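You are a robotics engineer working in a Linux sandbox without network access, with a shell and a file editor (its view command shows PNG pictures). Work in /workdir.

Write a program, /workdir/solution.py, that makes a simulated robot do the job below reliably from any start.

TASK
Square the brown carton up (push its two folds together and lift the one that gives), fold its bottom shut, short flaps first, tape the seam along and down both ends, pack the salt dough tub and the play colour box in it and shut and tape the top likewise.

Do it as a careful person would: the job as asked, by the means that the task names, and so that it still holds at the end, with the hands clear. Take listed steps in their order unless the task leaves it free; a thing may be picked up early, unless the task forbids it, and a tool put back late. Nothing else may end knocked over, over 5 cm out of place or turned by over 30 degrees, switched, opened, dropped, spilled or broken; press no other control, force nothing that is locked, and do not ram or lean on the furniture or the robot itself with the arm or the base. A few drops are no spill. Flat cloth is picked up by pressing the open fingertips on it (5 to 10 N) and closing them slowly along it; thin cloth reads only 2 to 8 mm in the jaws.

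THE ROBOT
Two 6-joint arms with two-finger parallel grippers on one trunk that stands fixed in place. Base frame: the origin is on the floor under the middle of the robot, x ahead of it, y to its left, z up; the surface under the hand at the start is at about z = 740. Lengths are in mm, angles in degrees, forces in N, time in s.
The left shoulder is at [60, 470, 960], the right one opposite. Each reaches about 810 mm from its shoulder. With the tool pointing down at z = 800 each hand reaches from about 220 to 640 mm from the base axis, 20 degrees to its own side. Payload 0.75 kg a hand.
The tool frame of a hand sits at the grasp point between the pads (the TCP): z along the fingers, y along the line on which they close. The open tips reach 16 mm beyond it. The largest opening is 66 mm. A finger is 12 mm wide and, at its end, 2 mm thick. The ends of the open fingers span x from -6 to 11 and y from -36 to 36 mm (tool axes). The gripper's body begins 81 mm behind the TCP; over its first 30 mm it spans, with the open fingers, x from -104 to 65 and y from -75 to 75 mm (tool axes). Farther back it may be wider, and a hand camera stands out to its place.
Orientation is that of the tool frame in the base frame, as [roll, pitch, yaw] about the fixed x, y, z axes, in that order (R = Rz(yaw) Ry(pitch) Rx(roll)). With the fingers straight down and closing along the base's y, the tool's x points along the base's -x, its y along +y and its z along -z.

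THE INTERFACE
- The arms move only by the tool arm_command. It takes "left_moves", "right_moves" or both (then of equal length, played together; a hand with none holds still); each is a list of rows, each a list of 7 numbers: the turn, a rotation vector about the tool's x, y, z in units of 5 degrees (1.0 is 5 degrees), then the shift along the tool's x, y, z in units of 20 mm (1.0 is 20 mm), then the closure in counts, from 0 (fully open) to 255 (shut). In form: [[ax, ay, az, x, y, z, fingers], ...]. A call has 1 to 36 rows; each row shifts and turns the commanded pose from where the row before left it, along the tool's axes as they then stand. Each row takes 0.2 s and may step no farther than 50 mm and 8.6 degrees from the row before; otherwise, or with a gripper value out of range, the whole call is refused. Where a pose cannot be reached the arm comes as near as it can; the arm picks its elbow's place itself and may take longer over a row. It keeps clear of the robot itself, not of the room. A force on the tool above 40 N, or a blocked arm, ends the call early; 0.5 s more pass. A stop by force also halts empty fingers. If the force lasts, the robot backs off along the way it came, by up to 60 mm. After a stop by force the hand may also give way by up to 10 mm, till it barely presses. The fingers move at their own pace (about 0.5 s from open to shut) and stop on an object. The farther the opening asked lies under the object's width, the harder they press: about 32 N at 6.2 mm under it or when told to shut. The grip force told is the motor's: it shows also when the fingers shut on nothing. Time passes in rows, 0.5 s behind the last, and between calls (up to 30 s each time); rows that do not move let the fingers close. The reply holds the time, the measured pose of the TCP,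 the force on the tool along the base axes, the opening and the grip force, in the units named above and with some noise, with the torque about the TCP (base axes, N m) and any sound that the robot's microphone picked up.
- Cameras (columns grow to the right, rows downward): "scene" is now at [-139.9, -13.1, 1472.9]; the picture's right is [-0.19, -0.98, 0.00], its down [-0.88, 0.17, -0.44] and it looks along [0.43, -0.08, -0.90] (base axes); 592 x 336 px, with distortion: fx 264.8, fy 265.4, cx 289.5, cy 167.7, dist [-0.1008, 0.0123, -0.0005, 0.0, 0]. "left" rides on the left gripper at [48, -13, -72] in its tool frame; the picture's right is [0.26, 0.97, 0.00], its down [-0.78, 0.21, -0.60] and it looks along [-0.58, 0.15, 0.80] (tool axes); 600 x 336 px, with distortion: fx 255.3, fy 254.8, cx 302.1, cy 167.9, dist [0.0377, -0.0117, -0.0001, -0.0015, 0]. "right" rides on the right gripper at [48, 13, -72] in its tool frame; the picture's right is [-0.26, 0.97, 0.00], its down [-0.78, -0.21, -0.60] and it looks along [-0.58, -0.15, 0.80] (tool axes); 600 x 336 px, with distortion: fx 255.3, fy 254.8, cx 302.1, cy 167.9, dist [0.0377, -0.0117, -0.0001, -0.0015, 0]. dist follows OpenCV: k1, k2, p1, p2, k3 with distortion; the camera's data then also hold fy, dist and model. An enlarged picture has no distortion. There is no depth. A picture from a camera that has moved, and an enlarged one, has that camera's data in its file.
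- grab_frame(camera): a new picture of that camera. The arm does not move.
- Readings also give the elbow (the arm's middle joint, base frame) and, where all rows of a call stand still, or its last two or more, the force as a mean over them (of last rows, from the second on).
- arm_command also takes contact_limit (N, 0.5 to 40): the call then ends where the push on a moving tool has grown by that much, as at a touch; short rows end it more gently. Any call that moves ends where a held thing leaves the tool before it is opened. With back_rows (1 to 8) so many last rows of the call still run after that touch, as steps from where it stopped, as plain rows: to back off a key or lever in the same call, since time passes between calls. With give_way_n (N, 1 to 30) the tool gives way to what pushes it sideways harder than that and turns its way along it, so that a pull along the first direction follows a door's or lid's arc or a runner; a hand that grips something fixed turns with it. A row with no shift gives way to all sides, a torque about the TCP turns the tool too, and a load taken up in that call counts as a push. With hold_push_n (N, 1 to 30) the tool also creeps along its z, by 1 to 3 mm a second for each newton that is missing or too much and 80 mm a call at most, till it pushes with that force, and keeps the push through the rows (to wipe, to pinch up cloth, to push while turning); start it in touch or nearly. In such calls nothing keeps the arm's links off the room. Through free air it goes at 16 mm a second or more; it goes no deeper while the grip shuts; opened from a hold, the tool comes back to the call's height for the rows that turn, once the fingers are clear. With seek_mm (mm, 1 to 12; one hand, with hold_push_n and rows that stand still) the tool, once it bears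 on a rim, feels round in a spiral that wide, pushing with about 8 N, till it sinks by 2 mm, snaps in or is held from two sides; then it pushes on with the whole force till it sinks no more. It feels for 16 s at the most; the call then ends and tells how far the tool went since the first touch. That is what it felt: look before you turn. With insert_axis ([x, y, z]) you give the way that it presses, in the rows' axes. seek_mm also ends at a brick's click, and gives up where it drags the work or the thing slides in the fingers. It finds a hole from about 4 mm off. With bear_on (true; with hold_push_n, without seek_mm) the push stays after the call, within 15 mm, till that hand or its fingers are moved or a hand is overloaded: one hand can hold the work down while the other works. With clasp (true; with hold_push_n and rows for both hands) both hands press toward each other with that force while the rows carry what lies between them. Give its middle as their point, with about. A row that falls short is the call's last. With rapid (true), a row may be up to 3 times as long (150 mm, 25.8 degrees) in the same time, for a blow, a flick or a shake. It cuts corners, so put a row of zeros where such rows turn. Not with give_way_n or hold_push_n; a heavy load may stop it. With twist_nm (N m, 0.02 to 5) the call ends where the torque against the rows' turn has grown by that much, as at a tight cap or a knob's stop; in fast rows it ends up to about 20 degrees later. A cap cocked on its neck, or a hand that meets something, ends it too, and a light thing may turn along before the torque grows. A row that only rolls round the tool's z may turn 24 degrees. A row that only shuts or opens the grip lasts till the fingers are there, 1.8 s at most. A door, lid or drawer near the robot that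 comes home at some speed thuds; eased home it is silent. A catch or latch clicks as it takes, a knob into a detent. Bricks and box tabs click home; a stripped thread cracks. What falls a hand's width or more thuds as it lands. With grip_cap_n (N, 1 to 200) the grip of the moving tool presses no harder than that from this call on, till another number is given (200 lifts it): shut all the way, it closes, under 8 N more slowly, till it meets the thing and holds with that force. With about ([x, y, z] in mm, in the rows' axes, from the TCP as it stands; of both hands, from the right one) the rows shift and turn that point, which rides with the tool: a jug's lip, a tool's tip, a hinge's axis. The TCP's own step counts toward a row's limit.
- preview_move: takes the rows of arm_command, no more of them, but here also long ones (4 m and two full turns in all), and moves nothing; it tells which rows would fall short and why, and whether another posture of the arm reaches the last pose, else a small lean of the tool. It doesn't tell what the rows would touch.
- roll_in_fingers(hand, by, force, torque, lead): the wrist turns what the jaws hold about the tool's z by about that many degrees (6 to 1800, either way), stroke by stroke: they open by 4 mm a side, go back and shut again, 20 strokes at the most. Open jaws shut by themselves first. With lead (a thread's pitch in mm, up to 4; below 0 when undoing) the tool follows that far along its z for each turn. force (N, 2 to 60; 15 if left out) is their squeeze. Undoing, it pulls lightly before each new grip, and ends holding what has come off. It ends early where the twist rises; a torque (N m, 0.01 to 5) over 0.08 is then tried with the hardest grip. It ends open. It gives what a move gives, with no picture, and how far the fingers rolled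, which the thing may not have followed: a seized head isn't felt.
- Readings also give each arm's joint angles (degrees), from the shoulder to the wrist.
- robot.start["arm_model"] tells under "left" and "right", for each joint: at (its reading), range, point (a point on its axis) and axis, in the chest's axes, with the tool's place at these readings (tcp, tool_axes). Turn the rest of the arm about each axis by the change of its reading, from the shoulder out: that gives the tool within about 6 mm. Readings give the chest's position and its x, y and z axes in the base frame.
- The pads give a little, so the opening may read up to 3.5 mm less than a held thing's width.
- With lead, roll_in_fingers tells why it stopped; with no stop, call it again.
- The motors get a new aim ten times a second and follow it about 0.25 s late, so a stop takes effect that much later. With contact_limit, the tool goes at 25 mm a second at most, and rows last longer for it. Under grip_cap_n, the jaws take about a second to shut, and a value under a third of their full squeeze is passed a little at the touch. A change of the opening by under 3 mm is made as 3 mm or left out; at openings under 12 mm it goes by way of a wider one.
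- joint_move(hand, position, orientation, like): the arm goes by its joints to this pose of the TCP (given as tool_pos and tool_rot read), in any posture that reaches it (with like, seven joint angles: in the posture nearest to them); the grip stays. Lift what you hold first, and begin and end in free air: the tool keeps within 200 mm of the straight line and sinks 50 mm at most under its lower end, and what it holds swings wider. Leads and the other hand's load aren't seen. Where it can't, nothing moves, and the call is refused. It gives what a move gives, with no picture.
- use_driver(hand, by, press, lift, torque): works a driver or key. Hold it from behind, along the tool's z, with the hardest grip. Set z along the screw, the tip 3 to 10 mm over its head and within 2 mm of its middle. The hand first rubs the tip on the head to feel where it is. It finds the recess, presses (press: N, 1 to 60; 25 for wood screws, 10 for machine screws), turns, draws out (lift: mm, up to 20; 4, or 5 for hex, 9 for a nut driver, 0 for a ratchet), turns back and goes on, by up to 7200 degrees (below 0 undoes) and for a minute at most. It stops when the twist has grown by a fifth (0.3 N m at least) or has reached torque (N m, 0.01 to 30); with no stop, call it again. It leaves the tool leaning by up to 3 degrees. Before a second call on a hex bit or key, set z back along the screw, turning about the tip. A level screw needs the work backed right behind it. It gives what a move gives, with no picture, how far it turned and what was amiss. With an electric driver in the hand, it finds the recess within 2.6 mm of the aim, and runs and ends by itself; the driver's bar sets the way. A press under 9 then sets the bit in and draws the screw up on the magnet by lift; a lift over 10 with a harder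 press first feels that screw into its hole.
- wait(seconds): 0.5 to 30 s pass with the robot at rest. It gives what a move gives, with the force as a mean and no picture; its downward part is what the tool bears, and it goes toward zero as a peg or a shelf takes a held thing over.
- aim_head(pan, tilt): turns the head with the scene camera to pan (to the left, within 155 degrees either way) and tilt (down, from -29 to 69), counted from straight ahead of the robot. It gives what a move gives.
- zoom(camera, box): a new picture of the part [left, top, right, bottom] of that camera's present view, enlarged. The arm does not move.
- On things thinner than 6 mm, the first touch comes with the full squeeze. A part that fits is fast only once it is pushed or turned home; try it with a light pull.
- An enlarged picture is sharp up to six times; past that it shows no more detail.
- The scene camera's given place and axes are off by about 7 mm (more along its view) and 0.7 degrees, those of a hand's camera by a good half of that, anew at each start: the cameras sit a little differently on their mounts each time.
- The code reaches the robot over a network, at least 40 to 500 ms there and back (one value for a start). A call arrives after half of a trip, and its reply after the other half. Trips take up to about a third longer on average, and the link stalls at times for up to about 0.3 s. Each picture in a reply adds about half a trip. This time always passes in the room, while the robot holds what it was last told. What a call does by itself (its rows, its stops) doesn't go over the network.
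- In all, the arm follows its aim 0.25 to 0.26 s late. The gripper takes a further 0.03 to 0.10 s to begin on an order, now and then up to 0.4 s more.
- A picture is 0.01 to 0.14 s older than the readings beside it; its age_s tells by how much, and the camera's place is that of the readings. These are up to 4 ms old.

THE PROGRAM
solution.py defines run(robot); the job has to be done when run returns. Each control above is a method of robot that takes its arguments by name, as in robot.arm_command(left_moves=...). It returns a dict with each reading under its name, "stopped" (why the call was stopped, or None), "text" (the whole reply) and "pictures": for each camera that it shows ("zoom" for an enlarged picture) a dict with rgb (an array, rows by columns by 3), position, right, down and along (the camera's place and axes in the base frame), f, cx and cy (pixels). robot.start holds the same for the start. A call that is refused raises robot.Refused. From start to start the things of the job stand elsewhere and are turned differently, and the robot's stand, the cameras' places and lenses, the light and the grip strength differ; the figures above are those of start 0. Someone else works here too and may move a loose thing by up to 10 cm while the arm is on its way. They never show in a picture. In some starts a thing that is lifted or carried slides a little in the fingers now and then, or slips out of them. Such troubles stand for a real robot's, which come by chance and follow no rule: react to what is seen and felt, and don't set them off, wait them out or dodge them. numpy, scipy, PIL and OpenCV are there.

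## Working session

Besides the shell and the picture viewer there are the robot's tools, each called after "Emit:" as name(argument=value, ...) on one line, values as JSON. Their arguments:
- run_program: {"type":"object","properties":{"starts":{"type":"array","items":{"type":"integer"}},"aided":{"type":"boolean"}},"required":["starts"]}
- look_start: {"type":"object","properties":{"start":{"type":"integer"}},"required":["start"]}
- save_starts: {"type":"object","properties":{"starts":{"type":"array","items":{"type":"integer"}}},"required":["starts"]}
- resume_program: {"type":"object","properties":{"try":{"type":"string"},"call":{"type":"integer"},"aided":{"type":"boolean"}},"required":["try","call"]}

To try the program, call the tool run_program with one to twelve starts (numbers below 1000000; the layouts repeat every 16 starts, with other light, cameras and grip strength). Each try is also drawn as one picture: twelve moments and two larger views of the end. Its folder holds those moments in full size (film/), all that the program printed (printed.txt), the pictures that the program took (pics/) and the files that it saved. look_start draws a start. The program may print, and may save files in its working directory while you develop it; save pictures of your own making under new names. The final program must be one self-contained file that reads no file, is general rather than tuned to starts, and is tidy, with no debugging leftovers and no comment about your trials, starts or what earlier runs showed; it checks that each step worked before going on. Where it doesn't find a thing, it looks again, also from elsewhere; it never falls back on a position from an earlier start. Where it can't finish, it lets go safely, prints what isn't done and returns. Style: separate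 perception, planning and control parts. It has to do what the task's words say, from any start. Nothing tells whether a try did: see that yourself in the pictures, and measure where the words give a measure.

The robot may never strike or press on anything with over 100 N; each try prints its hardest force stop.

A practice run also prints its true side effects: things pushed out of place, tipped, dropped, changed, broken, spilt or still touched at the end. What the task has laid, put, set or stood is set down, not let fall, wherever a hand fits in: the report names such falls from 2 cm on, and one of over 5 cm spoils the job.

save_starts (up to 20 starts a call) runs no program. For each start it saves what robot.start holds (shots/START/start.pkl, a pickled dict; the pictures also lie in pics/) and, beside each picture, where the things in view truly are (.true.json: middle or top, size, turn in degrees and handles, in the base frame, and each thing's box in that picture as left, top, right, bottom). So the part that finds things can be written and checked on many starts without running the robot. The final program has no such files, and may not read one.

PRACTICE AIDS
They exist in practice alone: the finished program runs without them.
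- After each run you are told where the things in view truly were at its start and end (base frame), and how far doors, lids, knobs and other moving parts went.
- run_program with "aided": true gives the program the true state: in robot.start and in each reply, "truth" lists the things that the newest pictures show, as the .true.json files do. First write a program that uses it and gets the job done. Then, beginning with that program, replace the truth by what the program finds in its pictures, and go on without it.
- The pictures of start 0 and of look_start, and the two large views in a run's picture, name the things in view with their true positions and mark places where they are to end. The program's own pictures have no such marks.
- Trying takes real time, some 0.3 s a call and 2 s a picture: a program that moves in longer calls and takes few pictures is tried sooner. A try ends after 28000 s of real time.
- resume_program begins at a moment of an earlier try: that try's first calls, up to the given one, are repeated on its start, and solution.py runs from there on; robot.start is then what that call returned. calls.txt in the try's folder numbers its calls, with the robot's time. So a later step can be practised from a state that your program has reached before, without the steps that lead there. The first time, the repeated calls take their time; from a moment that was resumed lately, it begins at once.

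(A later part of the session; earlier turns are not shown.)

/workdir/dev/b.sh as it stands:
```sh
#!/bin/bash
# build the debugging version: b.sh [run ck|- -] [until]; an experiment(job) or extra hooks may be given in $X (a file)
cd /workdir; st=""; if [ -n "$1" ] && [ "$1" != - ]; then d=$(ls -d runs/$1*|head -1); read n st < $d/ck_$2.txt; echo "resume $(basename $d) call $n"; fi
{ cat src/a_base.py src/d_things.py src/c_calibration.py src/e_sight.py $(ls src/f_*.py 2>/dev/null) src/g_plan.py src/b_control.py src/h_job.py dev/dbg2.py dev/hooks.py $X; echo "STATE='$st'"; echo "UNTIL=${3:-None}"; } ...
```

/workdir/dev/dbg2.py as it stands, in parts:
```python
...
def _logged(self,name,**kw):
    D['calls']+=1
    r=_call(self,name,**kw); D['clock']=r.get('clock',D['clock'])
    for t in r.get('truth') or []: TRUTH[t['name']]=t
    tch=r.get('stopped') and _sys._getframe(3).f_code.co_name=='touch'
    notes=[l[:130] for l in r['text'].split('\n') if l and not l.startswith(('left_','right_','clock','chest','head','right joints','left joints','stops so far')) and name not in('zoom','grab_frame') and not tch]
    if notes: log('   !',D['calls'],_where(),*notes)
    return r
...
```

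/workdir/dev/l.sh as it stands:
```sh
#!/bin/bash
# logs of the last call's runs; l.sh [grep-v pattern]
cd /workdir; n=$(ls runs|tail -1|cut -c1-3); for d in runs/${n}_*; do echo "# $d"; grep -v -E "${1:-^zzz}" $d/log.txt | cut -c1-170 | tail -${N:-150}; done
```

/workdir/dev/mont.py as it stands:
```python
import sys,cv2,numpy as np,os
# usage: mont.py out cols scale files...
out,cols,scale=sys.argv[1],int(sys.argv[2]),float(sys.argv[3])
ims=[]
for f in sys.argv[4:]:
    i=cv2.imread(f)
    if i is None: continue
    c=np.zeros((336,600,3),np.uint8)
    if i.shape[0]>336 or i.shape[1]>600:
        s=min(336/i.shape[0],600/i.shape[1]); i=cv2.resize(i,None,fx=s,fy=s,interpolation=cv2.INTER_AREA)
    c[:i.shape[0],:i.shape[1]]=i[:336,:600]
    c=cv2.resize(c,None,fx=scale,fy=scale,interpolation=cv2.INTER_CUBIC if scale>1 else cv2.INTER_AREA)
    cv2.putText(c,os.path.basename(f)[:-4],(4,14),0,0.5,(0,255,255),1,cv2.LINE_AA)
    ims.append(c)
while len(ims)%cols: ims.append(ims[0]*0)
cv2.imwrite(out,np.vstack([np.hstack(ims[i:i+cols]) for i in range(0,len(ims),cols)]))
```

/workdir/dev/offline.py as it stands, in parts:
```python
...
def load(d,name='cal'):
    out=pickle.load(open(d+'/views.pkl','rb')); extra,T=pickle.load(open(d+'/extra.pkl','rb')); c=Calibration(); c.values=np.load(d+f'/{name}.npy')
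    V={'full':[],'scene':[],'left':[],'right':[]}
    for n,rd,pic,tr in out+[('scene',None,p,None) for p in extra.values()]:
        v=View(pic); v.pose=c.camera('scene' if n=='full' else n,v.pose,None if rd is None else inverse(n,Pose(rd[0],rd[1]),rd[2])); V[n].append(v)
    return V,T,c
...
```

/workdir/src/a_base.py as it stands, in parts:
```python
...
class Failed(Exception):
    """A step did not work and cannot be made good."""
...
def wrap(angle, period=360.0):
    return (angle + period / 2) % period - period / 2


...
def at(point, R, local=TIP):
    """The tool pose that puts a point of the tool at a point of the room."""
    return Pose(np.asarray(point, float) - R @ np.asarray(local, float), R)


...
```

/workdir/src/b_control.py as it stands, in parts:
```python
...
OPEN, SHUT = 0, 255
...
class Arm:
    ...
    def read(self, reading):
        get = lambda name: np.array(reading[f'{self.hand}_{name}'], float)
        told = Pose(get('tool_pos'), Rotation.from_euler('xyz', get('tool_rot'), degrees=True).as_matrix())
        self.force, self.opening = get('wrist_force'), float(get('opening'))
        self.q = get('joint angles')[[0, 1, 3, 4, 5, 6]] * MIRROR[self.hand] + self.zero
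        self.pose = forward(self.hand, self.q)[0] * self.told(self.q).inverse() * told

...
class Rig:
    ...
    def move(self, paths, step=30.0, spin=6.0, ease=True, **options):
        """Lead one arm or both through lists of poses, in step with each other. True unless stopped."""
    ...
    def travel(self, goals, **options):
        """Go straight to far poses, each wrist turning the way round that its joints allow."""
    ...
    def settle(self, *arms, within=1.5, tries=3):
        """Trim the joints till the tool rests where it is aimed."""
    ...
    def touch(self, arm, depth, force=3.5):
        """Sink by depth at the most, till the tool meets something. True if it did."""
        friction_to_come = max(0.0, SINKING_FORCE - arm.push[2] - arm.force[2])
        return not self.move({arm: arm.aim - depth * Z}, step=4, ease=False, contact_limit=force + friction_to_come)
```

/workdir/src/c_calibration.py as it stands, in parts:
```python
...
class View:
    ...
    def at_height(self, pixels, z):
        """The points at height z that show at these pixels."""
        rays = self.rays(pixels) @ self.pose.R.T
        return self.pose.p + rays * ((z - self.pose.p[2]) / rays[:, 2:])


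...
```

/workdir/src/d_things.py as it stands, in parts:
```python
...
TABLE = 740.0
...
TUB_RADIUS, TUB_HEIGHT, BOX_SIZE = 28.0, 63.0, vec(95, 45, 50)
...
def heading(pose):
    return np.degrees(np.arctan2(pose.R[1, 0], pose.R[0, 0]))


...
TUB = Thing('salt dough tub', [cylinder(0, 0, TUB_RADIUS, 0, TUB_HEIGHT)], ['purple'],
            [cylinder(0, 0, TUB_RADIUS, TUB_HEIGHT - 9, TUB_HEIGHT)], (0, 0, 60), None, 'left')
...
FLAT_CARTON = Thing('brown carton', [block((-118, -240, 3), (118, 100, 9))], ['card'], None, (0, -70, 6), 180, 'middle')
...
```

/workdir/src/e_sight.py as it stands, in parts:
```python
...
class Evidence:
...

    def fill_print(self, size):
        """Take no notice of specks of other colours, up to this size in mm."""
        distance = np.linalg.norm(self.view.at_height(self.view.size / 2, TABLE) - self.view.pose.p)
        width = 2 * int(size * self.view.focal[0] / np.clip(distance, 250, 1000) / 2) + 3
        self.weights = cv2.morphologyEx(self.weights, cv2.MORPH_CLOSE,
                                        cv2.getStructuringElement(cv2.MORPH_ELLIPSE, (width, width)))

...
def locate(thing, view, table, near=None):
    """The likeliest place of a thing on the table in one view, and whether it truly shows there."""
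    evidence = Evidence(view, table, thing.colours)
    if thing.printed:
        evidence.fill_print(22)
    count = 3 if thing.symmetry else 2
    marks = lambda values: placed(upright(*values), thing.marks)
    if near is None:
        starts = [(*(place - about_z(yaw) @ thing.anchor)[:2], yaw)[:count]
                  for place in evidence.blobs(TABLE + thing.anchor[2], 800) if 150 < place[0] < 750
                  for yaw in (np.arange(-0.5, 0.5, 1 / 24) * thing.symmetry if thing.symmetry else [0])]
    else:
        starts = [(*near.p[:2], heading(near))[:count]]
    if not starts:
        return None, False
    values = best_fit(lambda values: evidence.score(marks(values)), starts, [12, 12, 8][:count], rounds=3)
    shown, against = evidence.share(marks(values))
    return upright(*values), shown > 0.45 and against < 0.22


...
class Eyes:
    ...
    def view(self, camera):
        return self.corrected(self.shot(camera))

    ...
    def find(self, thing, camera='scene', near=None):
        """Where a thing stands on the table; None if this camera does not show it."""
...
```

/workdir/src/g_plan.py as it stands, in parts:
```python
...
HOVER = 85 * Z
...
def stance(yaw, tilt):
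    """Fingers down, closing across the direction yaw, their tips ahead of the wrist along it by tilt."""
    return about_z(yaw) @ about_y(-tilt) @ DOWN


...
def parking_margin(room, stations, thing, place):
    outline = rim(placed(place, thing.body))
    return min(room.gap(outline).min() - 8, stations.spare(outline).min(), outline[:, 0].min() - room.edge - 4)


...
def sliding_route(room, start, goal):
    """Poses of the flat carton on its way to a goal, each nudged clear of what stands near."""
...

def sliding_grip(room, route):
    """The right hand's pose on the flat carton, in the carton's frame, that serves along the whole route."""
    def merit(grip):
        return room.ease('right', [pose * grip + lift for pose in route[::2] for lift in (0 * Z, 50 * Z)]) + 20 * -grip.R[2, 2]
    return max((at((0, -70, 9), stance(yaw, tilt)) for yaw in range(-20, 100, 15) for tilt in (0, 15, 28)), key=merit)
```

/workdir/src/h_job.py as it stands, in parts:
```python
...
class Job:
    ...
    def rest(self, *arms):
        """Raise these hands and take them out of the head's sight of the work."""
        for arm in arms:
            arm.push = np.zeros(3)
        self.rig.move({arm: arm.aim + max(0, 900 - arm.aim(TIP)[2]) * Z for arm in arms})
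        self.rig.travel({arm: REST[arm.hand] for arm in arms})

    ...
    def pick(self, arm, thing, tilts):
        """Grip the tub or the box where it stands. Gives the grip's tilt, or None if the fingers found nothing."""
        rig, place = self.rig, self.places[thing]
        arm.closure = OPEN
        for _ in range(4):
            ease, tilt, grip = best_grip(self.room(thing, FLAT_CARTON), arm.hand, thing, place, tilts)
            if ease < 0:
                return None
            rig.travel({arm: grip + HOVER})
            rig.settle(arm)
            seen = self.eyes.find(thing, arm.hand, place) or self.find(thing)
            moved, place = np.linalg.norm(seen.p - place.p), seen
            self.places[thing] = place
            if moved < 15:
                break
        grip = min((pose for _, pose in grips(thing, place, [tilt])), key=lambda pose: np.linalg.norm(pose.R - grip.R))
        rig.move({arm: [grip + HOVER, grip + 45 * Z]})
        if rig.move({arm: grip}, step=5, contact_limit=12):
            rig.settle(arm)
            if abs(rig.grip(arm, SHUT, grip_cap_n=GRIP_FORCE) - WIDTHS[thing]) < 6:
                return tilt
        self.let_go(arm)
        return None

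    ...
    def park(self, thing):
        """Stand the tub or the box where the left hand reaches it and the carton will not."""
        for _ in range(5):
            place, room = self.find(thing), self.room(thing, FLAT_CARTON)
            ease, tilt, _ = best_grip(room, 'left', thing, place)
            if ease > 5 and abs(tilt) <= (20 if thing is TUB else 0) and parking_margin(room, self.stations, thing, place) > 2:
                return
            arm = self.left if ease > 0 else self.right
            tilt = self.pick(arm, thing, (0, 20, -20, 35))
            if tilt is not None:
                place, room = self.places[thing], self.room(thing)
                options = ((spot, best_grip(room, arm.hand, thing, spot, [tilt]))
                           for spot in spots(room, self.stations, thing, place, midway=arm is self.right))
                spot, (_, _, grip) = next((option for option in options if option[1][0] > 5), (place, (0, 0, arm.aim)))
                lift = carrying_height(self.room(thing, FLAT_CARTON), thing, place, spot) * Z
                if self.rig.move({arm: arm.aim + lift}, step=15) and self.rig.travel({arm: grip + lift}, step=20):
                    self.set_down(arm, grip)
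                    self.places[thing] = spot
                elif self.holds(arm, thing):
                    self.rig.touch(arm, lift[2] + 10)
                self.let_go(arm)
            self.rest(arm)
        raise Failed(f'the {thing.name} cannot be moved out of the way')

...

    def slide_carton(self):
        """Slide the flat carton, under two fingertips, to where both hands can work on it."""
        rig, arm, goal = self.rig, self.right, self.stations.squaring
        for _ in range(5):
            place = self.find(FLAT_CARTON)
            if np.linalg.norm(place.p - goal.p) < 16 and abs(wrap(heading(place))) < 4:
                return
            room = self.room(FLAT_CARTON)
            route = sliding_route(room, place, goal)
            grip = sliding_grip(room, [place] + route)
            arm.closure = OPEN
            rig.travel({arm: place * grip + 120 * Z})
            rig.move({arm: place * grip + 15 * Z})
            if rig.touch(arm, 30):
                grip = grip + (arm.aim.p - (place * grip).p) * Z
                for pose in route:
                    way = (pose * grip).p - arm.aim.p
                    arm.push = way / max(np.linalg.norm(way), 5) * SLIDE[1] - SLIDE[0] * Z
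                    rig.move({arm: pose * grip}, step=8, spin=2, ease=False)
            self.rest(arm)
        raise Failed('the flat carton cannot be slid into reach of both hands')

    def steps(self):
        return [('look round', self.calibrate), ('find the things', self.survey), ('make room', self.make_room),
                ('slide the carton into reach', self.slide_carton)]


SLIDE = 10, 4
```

```bash
cd /workdir && for r in 051 054 060 062 070; do echo "######## $r"; awk '/^def run\(robot\)/{f=1} /^_run=run/{f=0} f' runs/${r}_start12/solution.py; done; cat dev/tape_head.py dev/tape2.py
```

```text
######## 051
def run(robot):
    rig=Rig(robot); L,R=rig.left,rig.right; known(rig)
    look(rig,'s0'); B=true_box(); c=B.p+40*Z
    L.closure=R.closure=SHUT
    def pose(a,ang,r=45,t=None):
        s=1 if a is L else -1
        if t is None: t=np.interp(ang,(0,90,125),(45,25,20))
        z=B.R@vec(-s*sind(t),0,-cosd(t))
        p=B(s*(100-r*sind(ang)-5*-cosd(ang)),0,45+r*cosd(ang)+3.5*sind(ang))
        return at(p,frame(z,B.R[:,0]))
    def force(a,ang,F):
        s=1 if a is L else -1
        a.push=B.R@vec(-s*cosd(ang),0,-sind(ang))*F
    rig.move({a:pose(a,60) for a in (L,R)})
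    for a in (L,R): force(a,125,4)
    rig.move({a:[pose(a,x) for x in (90,110,125)] for a in (L,R)},step=10); look(rig,'a',c,100)
    for a in (L,R):
        force(a,150,8); rig.move({a:pose(a,150,38,3)},step=5,spin=4); show(rig,a,'150'); look(rig,'a',c,100)
        force(a,125,4); rig.move({a:pose(a,125)},step=10)
    L.push=R.push=vec(0,0,0)
    rig.move({a:[pose(a,80),pose(a,80)+85*Z] for a in (L,R)}); look(rig,'a',c,100)
    B=true_box(); B=Pose(B.p,about_z(146)); a_,b_=B.R[:,0],B.R[:,1]
    def ori(a,out,along=0):
        s=-1 if a is L else 1
        z=unit(-Z-s*b_*np.tan(np.radians(out))-a_*np.tan(np.radians(along)))
        return frame(z,-b_)
    def pose(a,ang,r=56,out=None,along=None,da=0):
        if along is None: along=22 if a is L else 0
        s=-1 if a is L else 1; off=5.5
        p=B(da,s*(70-r*sind(ang)+off*cosd(ang)),49+r*cosd(ang)+off*sind(ang))
        return at(p,ori(a,np.interp(ang,(0,60),(5,27)) if out is None else out,along))
    rig.move({a:pose(a,-30)+45*Z for a in (L,R)}); rig.move({a:pose(a,-25) for a in (L,R)}); rig.settle(L,R)
    for x,r in ((-10,56),(5,56),(20,56),(35,54),(50,51),(62,48),(72,46)):
        for a in (L,R):
            s=-1 if a is L else 1
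            a.push=B.R@vec(0,-s*cosd(x),-sind(x))*8*max(0,min(x,7+.38*x))/r
        rig.move({a:pose(a,x,r) for a in (L,R)},step=8)
        if x in (20,50,72): show(rig,L,x); show(rig,R,x); look(rig,f'x{x}',c,100)
    R.push=vec(0,0,-8); L.push=vec(0,0,-6)
    rig.move({R:pose(R,90,44,45,0,-35),L:pose(L,86,46,0,30,35)},step=8,spin=4); show(rig,L,'90'); show(rig,R,'90'); look(rig,'d',c,100)
    for k in (1,2,3):
        L.closure=255-60*k; rig.move({L:L.aim+b_*23/3})
    show(rig,L,'open'); look(rig,'e',c,100)
    L.push=vec(0,0,-14); rig.move({L:at(B(35,0,54),L.aim.R)}); show(rig,L,'hold')
    R.push=vec(0,0,0); rig.move({R:R.aim+40*Z+b_*30}); look(rig,'f',c,100); show(rig,L,'hold')

def run(robot):
    import traceback
    try: _run(robot)
    except Exception as e:
        tb=traceback.extract_tb(e.__traceback__)
        log('CRASH',repr(e)[:300],[(f.name,f.lineno) for f in tb if f.filename.endswith('solution.py')][1:])
######## 054
def run(robot):
    rig=Rig(robot); L,R=rig.left,rig.right; L.push=vec(0,0,-14); known(rig)
    look(rig,'s0'); B=true_box(); c=B.p+40*Z; G=true_gun(); G0=TRUTH['red tape gun']['yaw']; tau=np.degrees(np.arctan2(B.R[1,0],B.R[0,0])); log(B.p,tau)
    Rg=G.R@about_z(168)@DOWN; p=G(-50,-18,0)
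    rig.move({R:R.aim+vec(0,-120,60)})
    T=at(p+170*Z,Rg); rig.move({R:Pose(T.p,about_z(70)@DOWN)}); rig.move({R:T},spin=8); log(R.q)
    rig.grip(R,70)
    rig.move({R:at(p,Rg)}); rig.settle(R); show(rig,R,'at')
    rig.grip(R,SHUT); rig.grip(R,SHUT); show(rig,R,'gripped')
    piv=G(153,-18,-29)
    R.push=vec(0,0,2.5)
    rig.move({R:[at(piv+G.R@turn([0,a,0])@vec(-203,0,29),Rg) for a in (20,40,55)]},step=20)
    R.push=vec(0,0,4.5)
    rig.move({R:R.aim+70*Z}); look(rig,'up',G(50,0,150),110); gunlog(R)
    T=R.aim(TIP); goal=vec(400,-300,1050)
    total=tau-258-G0; log(R.q,total)
    rig.move({R:[at(T+(goal-T)*s,about_z(total*s)@Rg) for s in np.linspace(0,1,12)[1:]]},spin=8); log(R.q)
    look(rig,'yaw',goal-100*Z,110); G=gunlog(R); H=G.inverse()*R.pose
    rig.move({R:gun_pose(B(-170,0,40),0,tau)*H},spin=5); log(R.q)
    look(rig,'v',B(-130,0,60),100); G=gunlog(R); H=G.inverse()*R.pose
    rig.move({R:gun_pose(B(-135,0,-5),0,tau)*H},spin=5); rig.settle(R); log(R.q)
    look(rig,'w',B(-130,0,60),100); G=gunlog(R); log(B.inverse()(G(ROLLER)))

def run(robot):
    import traceback
    try: _run(robot)
    except Exception as e:
        tb=traceback.extract_tb(e.__traceback__)
        log('CRASH',repr(e)[:300],[(f.name,f.lineno) for f in tb if f.filename.endswith('solution.py')][1:])
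######## 060
def run(robot):
    rig=Rig(robot); L,R=rig.left,rig.right; L.push=vec(0,0,-14); R.push=vec(0,0,4.5); known(rig)
    look(rig,'s0'); B=Pose((344.5,-92.5,859),about_z(138)); tau=138; a_=B.R[:,0]
    G=true_gun(R); H=[G.inverse()*R.pose]
    def go(a,z,lean,F=0,n=(0,0),name=None,step=6,b=0,wait=0,at_=(-70,0,60)):
        R.push=vec(0,0,4.5)+B.R@vec(n[0],0,n[1])*F
        rig.move({R:gun_pose(B(a,b,z),lean,tau)*H[0]},step=step,spin=4)
        if wait: rig.call('wait',seconds=wait)
        if name:
            look(rig,name,B(at_),80); G=true_gun(R); log(name,'roller',B.inverse()(G(ROLLER)),'lean',round(np.degrees(np.arcsin(-G.R[:,0]@a_))),'F',B.R.T@R.force,R.q)
    L.push=vec(0,0,0); rig.move({L:L.aim+70*Z}); L.closure=OPEN; look(rig,'l0',B(0,0,60),80)
    B=true_box(); log(B.p,B.R[:,0]); a_=B.R[:,0]; RL=frame(-Z*cosd(30)-a_*sind(30),-B.R[:,1])
    rig.move({L:at(B(45,0,110),RL)}); rig.settle(L)
    for z,F in ((88,1),(75,7),(62,13),(54,20)):
        L.push=vec(0,0,-F); rig.move({L:at(B(45,0,z),RL)},step=6)
    show(rig,L,'hold'); look(rig,'l1',B(0,0,60),80); log(true_box().p)

def run(robot):
    import traceback
    try: _run(robot)
    except Exception as e:
        tb=traceback.extract_tb(e.__traceback__)
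        log('CRASH',repr(e)[:300],[(f.name,f.lineno) for f in tb if f.filename.endswith('solution.py')][1:])
######## 062
def run(robot):
    rig=Rig(robot); L,R=rig.left,rig.right; L.push=vec(0,0,-20); R.push=vec(0,0,4.5); known(rig)
    look(rig,'s0'); B=Pose((341.3,-94.5,859),about_z(140)); tau=140; a_=B.R[:,0]
    G=true_gun(R); H=[G.inverse()*R.pose]
    def go(a,z,lean,F=0,n=(0,0),name=None,step=6,b=0,wait=0,at_=(-70,0,60)):
        R.push=vec(0,0,4.5)+B.R@vec(n[0],0,n[1])*F
        rig.move({R:gun_pose(B(a,b,z),lean,tau)*H[0]},step=step,spin=4)
        if wait: rig.call('wait',seconds=wait)
        if name:
            look(rig,name,B(at_),80); G=true_gun(R); log(name,'roller',B.inverse()(G(ROLLER)),'lean',round(np.degrees(np.arcsin(-G.R[:,0]@a_))),'F',B.R.T@R.force,R.q)
    def st(*a,**k):
        go(*a,b=5,**k); log(a[:4],B.inverse()(R.pose(H[0].inverse()(ROLLER))),B.R.T@R.force)
    st(-130,-5,-35)
    st(-115.5,-5,-35,12,(1,0))
    for z in (10,25,40): st(-115.5,z,-35,12,(1,0))
    st(-115,52,-25,12,(1,0))
    st(-112,60,-10,12,(.7,-.7)); st(-103,64,5,14,(0,-1))
    for a in (-85,-65,-45,-25): st(a,64,10,14,(0,-1))
    look(rig,'c',B(-70,0,60),80)
    L.push=vec(0,0,0); rig.move({L:L.aim+60*Z+a_*30}); rig.move({L:L.aim+vec(0,150,0)}); 
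    for a in (-5,15,35): st(a,64,25,14,(0,-1))
    look(rig,'d',B(0,0,60),80)
    for a in (55,75,95): st(a,64,25,14,(0,-1))
    look(rig,'e',B(0,0,60),80)
    for a in (125,155): st(a,70,25,0,(0,-1))
    look(rig,'f',B(50,0,60),80)
    for l in (10,-5,-20,-35): st(155,70,l,0,(0,-1))
    look(rig,'g',B(50,0,60),80)
    st(160,120,-35); look(rig,'h',B(50,0,60),80)

def run(robot):
    import traceback
    try: _run(robot)
    except Exception as e:
        tb=traceback.extract_tb(e.__traceback__)
        log('CRASH',repr(e)[:300],[(f.name,f.lineno) for f in tb if f.filename.endswith('solution.py')][1:])
######## 070
def run(robot):
    rig=Rig(robot); L,R=rig.left,rig.right; R.push=vec(0,0,-3); L.push=vec(0,0,-22); known(rig)
    look(rig,'s0'); B=Pose((342,-91,859),about_z(139.5)); tau=139.5; a_=B.R[:,0]
    G=true_gun(R); H=[G.inverse()*R.pose]
    def st(a,z,lean,fa=0,fz=0,b=0,step=6):
        R.push=vec(0,0,4.5)+B.R@vec(fa,0,fz)
        rig.move({R:gun_pose(B(a,b,z),lean,tau)*H[0]},step=step,spin=4)
        log(vec(a,z,lean,fa,fz),B.inverse()(R.pose(H[0].inverse()(ROLLER))),B.R.T@R.force,R.opening)
        return 'snap' in rig.reply['text']
    def gl(n='t',p=(100,0,50),w=55): 
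        look(rig,n,B(p),w); G=true_gun(R); Lg=G.inverse()*R.pose; log('     roller',B.inverse()(G(ROLLER)),'toolz',Lg.R[:,2]*100,'lean',round(np.degrees(np.arcsin(-G.R[:,0]@a_))),'box',B.inverse()(true_box().p))
    st(92,66,58,2,-2); gl(); st(108,68,58,2,0); gl();  st(110,58,58,0,0); gl('g'); st(108,58,60,-4,0); gl(); st(104,58,60,-7,0); gl('h')
    for z in (50,40,25,10): st(102,z,60,-7,-3); gl(f'z{z}')
    st(115,10,60); st(135,10,55); st(165,10,50); gl('d'); st(165,90,30)
    rig.move({R:R.aim+vec(50,-150,50)},step=15); look(rig,'e',B(100,0,50),55)

def run(robot):
    import traceback
    try: _run(robot)
    except Exception as e:
        tb=traceback.extract_tb(e.__traceback__)
        log('CRASH',repr(e)[:300],[(f.name,f.lineno) for f in tb if f.filename.endswith('solution.py')][1:])
def run(robot):
    rig=Rig(robot); L,R=rig.left,rig.right; L.push=vec(0,0,-20); R.push=vec(0,0,4.5); known(rig)
    look(rig,'s0'); B=Pose((341.3,-94.5,859),about_z(140)); tau=140; a_=B.R[:,0]
    G=true_gun(R); H=[G.inverse()*R.pose]
    def go(a,z,lean,F=0,n=(0,0),name=None,step=6,b=0,wait=0,at_=(-70,0,60)):
        R.push=vec(0,0,4.5)+B.R@vec(n[0],0,n[1])*F
        rig.move({R:gun_pose(B(a,b,z),lean,tau)*H[0]},step=step,spin=4)
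        if wait: rig.call('wait',seconds=wait)
        if name:
            look(rig,name,B(at_),80); G=true_gun(R); log(name,'roller',B.inverse()(G(ROLLER)),'lean',round(np.degrees(np.arcsin(-G.R[:,0]@a_))),'F',B.R.T@R.force,R.q)
    def st(a,z,lean,fa=0,fz=0,b=5,step=6):
        R.push=vec(0,0,4.5)+B.R@vec(fa,0,fz)
        rig.move({R:gun_pose(B(a,b,z),lean,tau)*H[0]},step=step,spin=4)
        log((a,z,lean,fa,fz),B.inverse()(R.pose(H[0].inverse()(ROLLER))),B.R.T@R.force,R.opening)
def run(robot):
    rig=Rig(robot); L,R=rig.left,rig.right; R.push=vec(0,0,-3); L.push=vec(0,0,-22); known(rig)
    look(rig,'s0'); B=Pose((342,-91,859),about_z(139.5)); tau=139.5; a_=B.R[:,0]
    G=true_gun(R); H=[G.inverse()*R.pose]
    def st(a,z,lean,fa=0,fz=0,b=0,step=6):
        R.push=vec(0,0,4.5)+B.R@vec(fa,0,fz)
        rig.move({R:gun_pose(B(a,b,z),lean,tau)*H[0]},step=step,spin=4)
        log(vec(a,z,lean,fa,fz),B.inverse()(R.pose(H[0].inverse()(ROLLER))),B.R.T@R.force,R.opening)
        return 'snap' in rig.reply['text']
    def gl(n='t',p=(100,0,50),w=55): 
        look(rig,n,B(p),w); G=true_gun(R); Lg=G.inverse()*R.pose; log('     roller',B.inverse()(G(ROLLER)),'toolz',Lg.R[:,2]*100,'lean',round(np.degrees(np.arcsin(-G.R[:,0]@a_))),'box',B.inverse()(true_box().p))
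```

```bash
cd /workdir && cat dev/dbg.py | sed -n 1,77p; cat dev/chk.py; cat dev/clasp.py
```

```text
# ---- debugging helpers (development only)
import json as _json
np.set_printoptions(precision=1,suppress=True,linewidth=200)
LOG=open('log.txt','w')
def log(*a): print(*a,file=LOG,flush=True)
def save(name,pic):
    cv2.imwrite(name+'.png',pic['rgb'][:,:,::-1])
    _json.dump({k:(v.tolist() if hasattr(v,'tolist') else v) for k,v in pic.items() if k!='rgb'},open(name+'.json','w'))
def _proj(pic,P):
    d=np.array(P,float)-pic['position']; x,y=(d@pic['right'])/(d@pic['along']),(d@pic['down'])/(d@pic['along'])
    k=pic.get('dist',[0]*5); r2=x*x+y*y; s=1+k[0]*r2+k[1]*r2*r2
    return pic['cx']+pic['f']*x*s,pic['cy']+pic.get('fy',pic['f'])*y*s
TRUTH={}; _last={}
_call=Rig.call
def _logged(self,name,**kw):
    r=_call(self,name,**kw)
    for t in r.get('truth') or []: TRUTH[t['name']]=t
    if 'scene' in (r.get('pictures') or {}): _last['scene']=r['pictures']['scene']
    notes=[l[:150] for l in r['text'].split('\n') if l and not l.startswith(('left_','right_','clock','chest','head','right joints','left joints','stops so far')) and name not in('zoom','grab_frame') and "row's line" not in l]
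    if notes: log('   !',name,*notes)
    return r
Rig.call=_logged
def show(rig,arm,tag='',t=TIP):
    log(f"{rig.reply.get('clock',0):6.1f} {tag} {arm.hand[0]}",arm.point(t),'err',arm.point(t)-arm.aim(t),rotvec(arm.pose.R@arm.aim.R.T),'F',arm.force,'op',arm.opening)
def carton(tag=''):
    c=TRUTH.get('brown carton')
    log('   T',tag,c and (c['centre'],c['yaw'],c['tilt']),' '.join(''.join(w[0] for w in n.split()[2:])+'=%.0f'%t['now'] for n,t in sorted(TRUTH.items()) if 'now' in t and 'carton' in n))
def look(rig,name,P=None,w=80):
    if P is None or 'scene' not in _last:
        pic=rig.call('grab_frame',camera='scene')['pictures']['scene']
    if P is not None:
        pic=_last['scene']; u,v=_proj(pic,P); H,W=pic['rgb'].shape[:2]; h=w*.566
        u=np.clip(u,w,W-w); v=np.clip(v,h,H-h)
        pic=rig.call('zoom',camera='scene',box=[int(u-w),int(v-h),int(u+w),int(v+h)])['pictures']['zoom']
    save(name,pic); carton(name); return pic
def true_frame():
    c=TRUTH['brown carton']; return Pose(c['centre'][:2]+[0.],about_z(c['yaw']+90))
def true_gun(arm=None):
    g=TRUTH['red tape gun']; c=np.array(g['centre']); h=np.array(g['handles'][0])
    if arm is None: return Pose(c,about_z(g['yaw']))
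    best=None
    for s in (1,-1):
        y=arm.pose.R[:,1]*s; x=unit(c-h); x=unit(x-y*(x@y)); R0=np.column_stack([x,y,np.cross(x,y)])
        def res(w):
            R=turn(w)@R0
            return np.r_[R@vec(-93,-18,0)-(h-c),np.degrees(np.arccos(np.clip(R[2,2],-1,1)))-g['tilt'],(R[:,1]-y)*3]
        r=least_squares(res,np.zeros(3)+.01)
        if best is None or r.cost<best[0]: best=(r.cost,turn(r.x)@R0)
    return Pose(c,best[1])
def gunlog(arm,tag=''):
    G=true_gun(arm); L=arm.pose.inverse()*G; g=TRUTH['red tape gun']
    log('   G',tag,g['centre'],g['yaw'],g['tilt'],'X',G.R[:,0]*100,'Z',G.R[:,2]*100,'tcp in gun',L.inverse().p,'toolz',L.R[2]*100,'roller',G(141.5,-50.5,0))
    return G
_init=Rig.__init__
def _init2(self,robot):
    _init(self,robot)
    for t in robot.start.get('truth') or []: TRUTH[t['name']]=t
Rig.__init__=_init2

ZERO={12:dict(left=vec(.25,-.25,.1,-1.45,-.15,-1.5),right=vec(-1.72,-.4,.5,4.45,.3,2.3))}
def known(rig,n=12):
    for h,a in rig.arms.items(): a.zero=ZERO[n][h]; a.read(rig.reply); a.rebase()
def true_box():
    """upright or inverted tube: centre, a = long axis toward +y, c = up"""
    T=lambda n:np.array(TRUTH['brown carton '+n]['centre'] if n else TRUTH['brown carton']['centre'])
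    yaw=TRUTH['brown carton']['yaw']; a=vec(cosd(yaw),sind(yaw),0); a*=np.sign(a[1])
    b=np.cross(Z,a); f=T('')
    ins=np.array([t['centre'] for n,t in TRUTH.items() if n.endswith(' wall')]).mean(0); side=np.sign((ins-f)@b)
    c=f+side*b*71.75
    return Pose(c,np.column_stack([a,b,Z]))
ROLLER=vec(141.5,-50.5,0)
def gun_pose(p,lean,tau):
    """gun with roller centre at p, travel azimuth tau, handle leaning forward by lean"""
    s=vec(cosd(tau),sind(tau),0); X_=-Z*cosd(lean)-s*sind(lean); Y_=-s*cosd(lean)+Z*sind(lean)
    return at(p,np.column_stack([X_,Y_,np.cross(X_,Y_)]),ROLLER)
"""offline reach / clearance model"""
import numpy as np
exec(open('/workdir/src/a_base.py').read())
np.set_printoptions(precision=0,suppress=True,linewidth=200)
def boxpts(lo,hi,n=3):
    g=np.stack(np.meshgrid(*[np.linspace(l,h,max(2,int((h-l)/18)+2)) for l,h in zip(lo,hi)]),-1).reshape(-1,3)
    return g[(np.isclose(g,lo)|np.isclose(g,hi)).any(1)]
def parts(hand,opening):
    s=-1 if hand=='left' else 1; o=opening/2
    P={'rail':((-25,-75,-100),(25,75,-69)),'d405':((-104,-21,-120),(-40,21,-81)),'cam':((35,13*s-12,-88),(65,13*s+12,-62)),'body':((-32,-35,-215),(32,35,-100))}
    for k,(d0,d1) in enumerate(((0,15),(15,30),(30,45),(45,65),(65,85))):
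        w=6+21*min(d1,65)/65-2; t=2+23*min(d1,45)/45-3
        P[f'f{k}+']=((-w,o,16-d1),(w,o+t,16-d0)); P[f'f{k}-']=((-w,-o-t,16-d1),(w,-o,16-d0))
    return P
class Body:
    def __init__(s,name,pose,parts): s.name,s.pose,s.parts=name,pose,parts
    def pts(s,skip=()):
        out=[(k,boxpts(*v)@s.pose.R.T+s.pose.p) for k,v in s.parts.items() if not k.startswith(tuple(skip))]
        return out
    def dist(s,P):
        L=(P-s.pose.p)@s.pose.R; best=(1e9,'')
        for k,(lo,hi) in s.parts.items():
            d=np.maximum(np.array(lo)-L,L-np.array(hi)); v=(np.linalg.norm(np.maximum(d,0),axis=1)+np.minimum(d.max(1),0)).min()
            if v<best[0]: best=(v,k)
        return best
def gap(A,B,skip=()):
    best=(1e9,'')
    for k,P in A.pts(skip):
        v,j=B.dist(P)
        if v<best[0]: best=(v,f'{A.name}.{k}/{B.name}.{j}')
    return best
def hand_bodies(hand,pose,opening=0):
    q=inverse(hand,pose); out=[Body(hand[0],pose,parts(hand,opening))]
    if q is not None:
        pts=forward(hand,q)[2]; e,w=pts[2],pts[3]
        out.append(Body(hand[0],Pose(e,frame(w-e,np.cross(w-e,Z)+1e-6)),{'fore':((-28,-30,0),(28,30,300))}))
    return out
GUN={'handle':((-155,-29,-16),(-30,-7,16)),'roll':((-10,-35,-29),(80,55,25)),'roll2':((-19,-15,-29),(89,35,25)),'roll3':((12,-44,-29),(58,64,25)),'nose':((80,-60,-29),(128,-28,25))}
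def room(edge,leaf,ly=-100):
    t=np.degrees(np.arctan(.51))
    return [Body('room',Pose(),{'table':((edge,-900,640),(1000,900,740)),'platform':((-400,-640,700),(176,640,833)),'mast':((-225,-30,800),(-165,30,1500))}),
            Body('leaflet',Pose((leaf,ly,740),about_y(t)),{'':((0,-400,0),(60,400,297))})]
def flap_body(B,which,ang):
    """which: s1 (a-), s2 (a+), lp (b+), lm (b-)"""
    yaw={'s2':0,'lp':90,'s1':180,'lm':270}[which]; d,h,w=(100,45,66.5) if which[0]=='s' else (70,49,100)
    return Body(which,B*Pose((0,0,0),about_z(yaw))*Pose((d,0,h),about_y(-ang)),{'':((0,-w,0),(3.5,w,70))})
def lean(box,along,across,closing):
    return frame(-(Z+box.R[:,0]*np.tan(np.radians(along))+box.R[:,1]*np.tan(np.radians(across))),box.R@np.array(closing,float))
ROLLER=vec(141.5,-50.5,0)
def gun_at(B,a,z,l):
    s=B.R[:,0]; X_=-Z*cosd(l)-s*sind(l); Y_=-s*cosd(l)+Z*sind(l)
    return at(B(a,0,z),np.column_stack([X_,Y_,np.cross(X_,Y_)]),ROLLER)
def in_hand(beta): return at((-50,-18,0),about_y(beta-90)@about_z(180)@DOWN)
def reach(hand,pose):
    w=pose.p-pose.R[:,2]*HAND-SHOULDER[hand]; return np.linalg.norm(w)
def report(tag,env,L=None,R=None,G=None,oL=0,oR=0,flaps=(),quiet=False):
    s=f'{tag:14s}'; worst=[]; bodies={}
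    for h,p,o in (('left',L,oL),('right',R,oR)):
        if p is None: continue
        q=inverse(h,p); s+=f' {h[0]} {reach(h,p):4.0f} '+(str(q[[0,3,4,5]]) if q is not None else 'XXX')+('!' if joint_margin(h,p)<5 else '')
        bodies[h]=hand_bodies(h,p,o)
        for b in bodies[h]:
            worst+=[gap(b,e,skip=('f0',)) for e in env]+[gap(b,f,skip=('f0','f1')) for f in flaps]
    if len(bodies)==2: worst+=[gap(a,b) for a in bodies['left'] for b in bodies['right']]
    if G is not None:
        g=Body('gun',G,GUN); worst+=[gap(g,e) for e in env]+[gap(g,b) for b in bodies.get('left',[])]
    worst=sorted(worst)[:3]
    if not quiet: print(s,' '.join(f'{n}={v:.0f}' for v,n in worst if v<25))

def clasp_pose(c,tau,rho,t,hand,gap=0,up=1):
    a=vec(cosd(tau),sind(tau),0); n=turn(a*rho)@Z; s=1 if hand=='left' else -1
    z=-s*a*cosd(t)-n*sind(t); x=(n*cosd(t)-s*a*sind(t))*up
    return at(c+s*a*(103.5+gap),frame(z,np.cross(z,x)),(-6*up,0,16))
```

```bash
cd /workdir && N=60 dev/l.sh; python3 - <<'E'
import json
for s in (12,):
    import glob
    for f in glob.glob(f'/workdir/shots/{s}/pics/*scene*.true.json'):
        for t in json.load(open(f)): print(t)
E
```

```text
# runs/074_start11
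== ck 1 call 42 t=48
   44 see carton S [ 401.  -194.6    1.2]  err [-2.   0.4  1.2]
   46 see gun S [ 447.4 -565.5   10.3]  err [5.4 5.5 0.3]
   48 see tub S [414.3  78.8   0. ]  err [ 0.3 -0.2  0. ]
   50 see box S [516.9 -39.6   3.8]  err [-2.1  0.4 -1.2]
== ck 2 call 55 t=67
   56 see tub S [414.3  78.8   0. ]  err [ 0.3 -0.2  0. ]
   58 see tub H [414.1  78.6   0. ]  err [ 0.1 -0.4  0. ]
   ! 67 set_down:1018 stopped in row 6 (left hand): the force on the tool changed by as much as was asked; the commanded pose now lies on the row's line
   72 see tub S [474.8 199.5   0. ]  err [-1.2  0.5 -0. ]
   73 see box S [516.1 -39.6   4. ]  err [-2.9  0.4 -1. ]
   76 see box H [514.6 -38.8   3.3] NO err [-4.4  1.2 -1.7]
   77 see box S [516.1 -39.6   4.1]  err [-2.9  0.4 -0.9]
   ! 79 pick:999 stopped in row 9 (right hand): the force on the tool changed by as much as was asked; the commanded pose now lies on the row's lin
   84 see box S [516.1 -39.8   4. ]  err [-2.9  0.2 -1. ]
   86 see box H [514.4 -38.5   3.8] NO err [-4.6  1.5 -1.2]
   87 see box S [515.9 -39.6   4.1]  err [-3.1  0.4 -0.9]
   ! 98 set_down:1018 stopped in row 6 (right hand): the force on the tool changed by as much as was asked; the commanded pose now lies on the row's lin
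   103 see box S [304.8   2.7   0.5]  err [-2.2  0.7 -0.5]
   108 see box H [304.3   2.2   1.7]  err [-2.7  0.2  0.7]
   ! 119 set_down:1018 stopped in row 6 (left hand): the force on the tool changed by as much as was asked; the commanded pose now lies on the row's line
   124 see box S [270.2 197.4  89.8]  err [-2.8 -1.6  0.8]
   127 see box H [258.7 201.  111.1]  err [-14.3   2.   22.1]
   ! 129 pick:999 stopped in row 7 (left hand): the force on the tool changed by as much as was asked; the commanded pose now lies on the row's line
   134 see box S [270.4 197.1  89.7]  err [-2.6 -1.9  0.7]
   137 see box H [260.  200.7 107.6]  err [-13.    1.7  18.6]
   ! 139 pick:999 stopped in row 7 (left hand): the force on the tool changed by as much as was asked; the commanded pose now lies on the row's line
CRASH Failed('the play colour box cannot be moved out of the way') [('make_room', 1046), ('park', 1042)]
   T crash ([403.0, -195.0, 742.0], -90.0, 0) lw=2
# runs/074_start14
== ck 1 call 42 t=70
   44 see carton S [ 479.3 -149.9  -48.1]  err [-2.7  2.1  0.9]
   46 see gun S [ 475.2 -430.2   -0.3]  err [6.2 5.8 0.7]
   48 see tub S [338.4  46.1   0. ]  err [ 0.4  1.1 -0. ]
   50 see box S [337.3 219.  -20.3]  err [-2.7  0.   0.7]
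== ck 2 call 55 t=99
   56 see tub S [338.8  46.2   0. ]  err [ 0.8  1.2 -0. ]
   60 see tub H [336.3  46.7   0. ]  err [-1.7  1.7 -0. ]
   ! 71 set_down:1018 stopped in row 5 (left hand): the force on the tool changed by as much as was asked; the commanded pose now lies on the row's line
   76 see tub S [378.  292.3   0. ]  err [-1.   2.3 -0. ]
   77 see box S [337.2 219.1 -21. ]  err [-2.8  0.1  0. ]
   81 see box H [347.7 227.6 -47.2] NO err [  7.7   8.6 -26.2]
   82 see box S [337.  219.1 -21.7]  err [-3.   0.1 -0.7]
   ! 92 set_down:1018 stopped in row 6 (left hand): the force on the tool changed by as much as was asked; the commanded pose now lies on the row's line
   97 see box S [295.  216.3  89.6]  err [-3.   0.3 -0.4]
== ck 3 call 97 t=178
   98 see carton S [ 478.3 -150.8  -48.2]  err [-3.7  1.2  0.8]
   ! 101 slide_carton:1063 stopped in row 5 (right hand): the force on the tool changed by as much as was asked; the commanded pose now lies on the row's lin
   115 see carton S [432.2 -67.8 -19.4]  err [-1.8  2.2  0.6]
   ! 118 slide_carton:1063 stopped in row 6 (right hand): the force on the tool changed by as much as was asked; the commanded pose now lies on the row's lin
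   127 see carton S [414.9 -62.3 -16. ]  err [-2.1  2.7  1. ]
   ! 130 slide_carton:1063 stopped in row 7 (right hand): the force on the tool changed by as much as was asked; the commanded pose now lies on the row's lin
   138 see carton S [416.6 -59.4 -10.8]  err [-1.4  1.6  1.2]
   ! 141 slide_carton:1063 stopped in row 6 (right hand): the force on the tool changed by as much as was asked; the commanded pose now lies on the row's lin
   148 see carton S [416.  -59.7 -10.2]  err [-2.   2.3  0.8]
   ! 151 slide_carton:1063 stopped in row 5 (right hand): the force on the tool changed by as much as was asked; the commanded pose now lies on the row's lin
CRASH Failed('the flat carton cannot be slid into reach of both hands') [('slide_carton', 1070)]
   T crash ([415.0, -64.0, 742.0], -100.0, 0) lw=2
time_s
things
```

```bash
cd /workdir && ls runs/074_start11 runs/074_start14 | tr '\n' ' '; python3 dev/mont.py view/m.png 3 0.8 runs/074_start11/0076_box.png runs/074_start11/0108_box.png runs/074_start11/0127_box.png runs/074_start14/0081_box.png runs/074_start11/0058_tub.png runs/074_start14/0060_tub.png
```

```text
runs/074_start11: 0044_carton.png 0046_gun.png 0048_tub.png 0050_box.png 0056_tub.png 0058_tub.png 0072_tub.png 0073_box.png 0076_box.png 0077_box.png 0084_box.png 0086_box.png 0087_box.png 0103_box.png 0108_box.png 0124_box.png 0127_box.png 0134_box.png 0137_box.png 0144_crash.png calls.txt ck_1.txt ck_2.txt film film.png log.txt pics printed.txt solution.py  runs/074_start14: 0044_carton.png 0046_gun.png 0048_tub.png 0050_box.png 0056_tub.png 0060_tub.png 0076_tub.png 0077_box.png 0081_box.png 0082_box.png 0097_box.png 0098_carton.png 0115_carton.png 0127_carton.png 0138_carton.png 0148_carton.png 0158_crash.png calls.txt ck_1.txt ck_2.txt ck_3.txt film film.png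 log.txt pics printed.txt solution.py 
```

View /workdir/view/m.png

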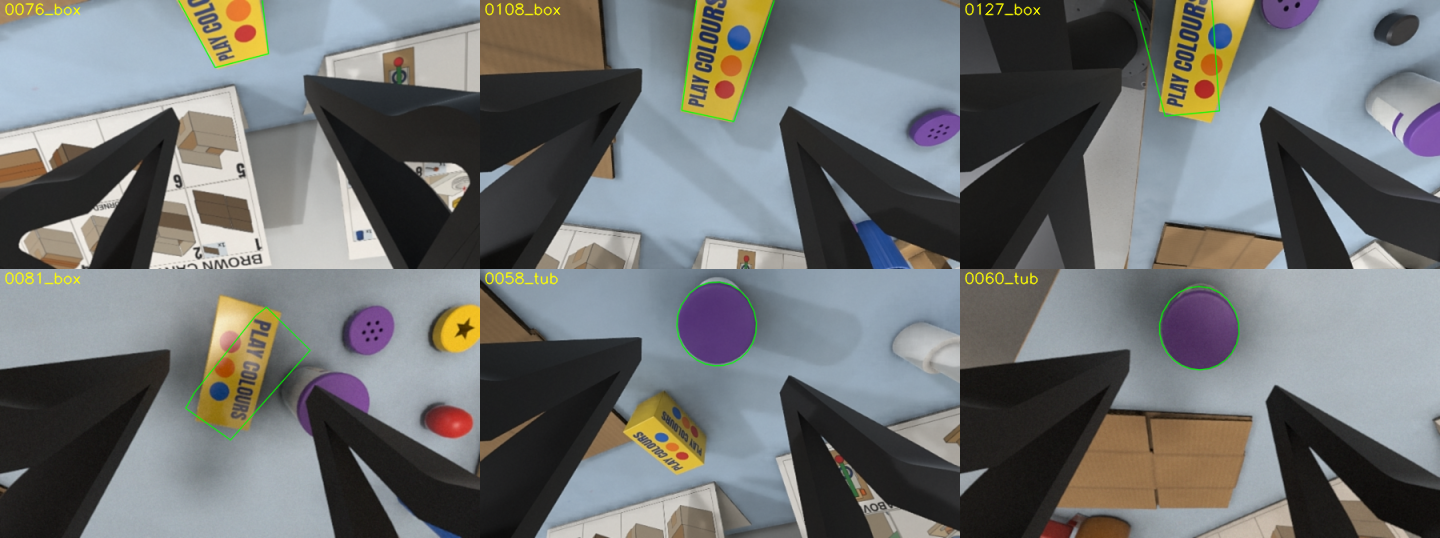

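```bash
cd /workdir && python3 - <<'E'
import re
def sub(f,a,b,n=1):
    s=open(f).read(); assert s.count(a)>=1,(f,a); open(f,'w').write(s.replace(a,b) if n==0 else s.replace(a,b,n))
open('dev/ed.py','w').write('''def sub(f,a,b,n=1):
    f='/workdir/'+f; s=open(f).read(); assert s.count(a)>=1,(f,a); open(f,'w').write(s.replace(a,b) if n==0 else s.replace(a,b,n))
def between(f,a,b,new):
    """replace from the first a up to (not including) the next b"""
    f='/workdir/'+f; s=open(f).read(); i=s.index(a); j=len(s) if b is None else s.index(b,i+len(a)); open(f,'w').write(s[:i]+new+s[j:])
''')
exec(open('dev/ed.py').read())
between('src/e_sight.py','    def fill_print','        self.weights = cv2.morph','''    def fill_print(self, size, near=None):
        """Take no notice of specks of other colours, up to this size in mm."""
        point = self.view.at_height(self.view.size / 2, TABLE)[0] if near is None else near
        distance = (point - self.view.pose.p) @ self.view.pose.R[:, 2]
        width = 2 * int(size * self.view.focal[0] / np.clip(distance, 90, 1000) / 2) + 3
''')
sub('src/e_sight.py','evidence.fill_print(22)','evidence.fill_print(22, near and near(0, 0, BOX_SIZE[2]))')
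sub('src/h_job.py','rig.travel({arm: grip + HOVER})\n            rig.settle(arm)\n','rig.travel({arm: grip + HOVER + 30 * grip.R[:, 0]})\n')
sub('src/h_job.py','step=5, contact_limit=12','step=5, contact_limit=20')
sub('src/h_job.py','''        for _ in range(5):
            place, room = self.find(thing), self.room(thing, FLAT_CARTON)
''','''        for slack in (0, 8, 12, 16, 20):
            place, room = self.find(thing), self.room(thing, FLAT_CARTON)
''')
sub('src/h_job.py','''            if ease > 5 and abs(tilt) <= (20 if thing is TUB else 0) and parking_margin(room, self.stations, thing, place) > 2:
                return
''','''            upright_enough = abs(tilt) <= (20 if thing is TUB else 0)
            if ease > max(0, 5 - slack) and upright_enough and parking_margin(room, self.stations, thing, place) > 2 - slack:
                return
''')
between('src/g_plan.py','def sliding_grip',None,'''def sliding_grips(room, route):
    """The hands' poses on the flat carton, in its frame, that serve along a whole route: both hands', or the right one's."""
    def best(hand, y, yaws):
        def ease(grip):
            return room.ease(hand, [pose * grip + lift for pose in route[::2] + route[-1:] for lift in (0 * Z, 50 * Z)])
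        grip = max((at((0, y, 9), stance(yaw, tilt)) for yaw in yaws for tilt in (0, 15, 28, 40)),
                   key=lambda grip: ease(grip) - 20 * grip.R[2, 2])
        return grip if ease(grip) > 0 else None
    both = {'left': best('left', 50, range(-105, -10, 15)), 'right': best('right', -190, range(15, 110, 15))}
    if all(both.values()):
        return both
    alone = best('right', -70, range(-20, 100, 15))
    if alone is None:
        raise Failed('the flat carton lies out of reach')
    return {'right': alone}
''')
between('src/h_job.py','    def slide_carton',None,'''    def slide_carton(self):
        """Slide the flat carton, under the fingertips, to where both hands can work on it."""
        rig, goal = self.rig, self.stations.squaring
        for _ in range(5):
            place = self.find(FLAT_CARTON)
            if np.linalg.norm(place.p - goal.p) < 18 and abs(wrap(heading(place))) < 5:
                return
            room = self.room(FLAT_CARTON)
            route = sliding_route(room, place, goal)
            grips = {rig.arms[hand]: grip for hand, grip in sliding_grips(room, [place] + route).items()}
            for arm in grips:
                arm.closure = OPEN
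            rig.travel({arm: place * grip + 120 * Z for arm, grip in grips.items()})
            rig.move({arm: place * grip + 15 * Z for arm, grip in grips.items()})
            if all(rig.touch(arm, 30) for arm in grips):
                grips = {arm: grip + (arm.aim.p - (place * grip).p) * Z for arm, grip in grips.items()}
                for pose in route:
                    for arm, grip in grips.items():
                        way = (pose * grip).p - arm.aim.p
                        arm.push = (way / max(np.linalg.norm(way), 5) * 4.5 - 11 * Z) / len(grips)
                    rig.move({arm: pose * grip for arm, grip in grips.items()}, step=8, spin=2, ease=False)
            self.rest(*grips)
        raise Failed('the flat carton cannot be slid into reach of both hands')

    def steps(self):
        return [('look round', self.calibrate), ('find the things', self.survey), ('make room', self.make_room),
                ('slide the carton into reach', self.slide_carton)]
''')
sub('dev/dbg2.py',"tch=r.get('stopped') and _sys._getframe(3).f_code.co_name=='touch'","tch=r.get('stopped') and \"row's line\" in r['stopped'] and any(_sys._getframe(k).f_code.co_name=='touch' for k in range(2,6))")
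E
dev/b.sh
```

```text
(no output)
```

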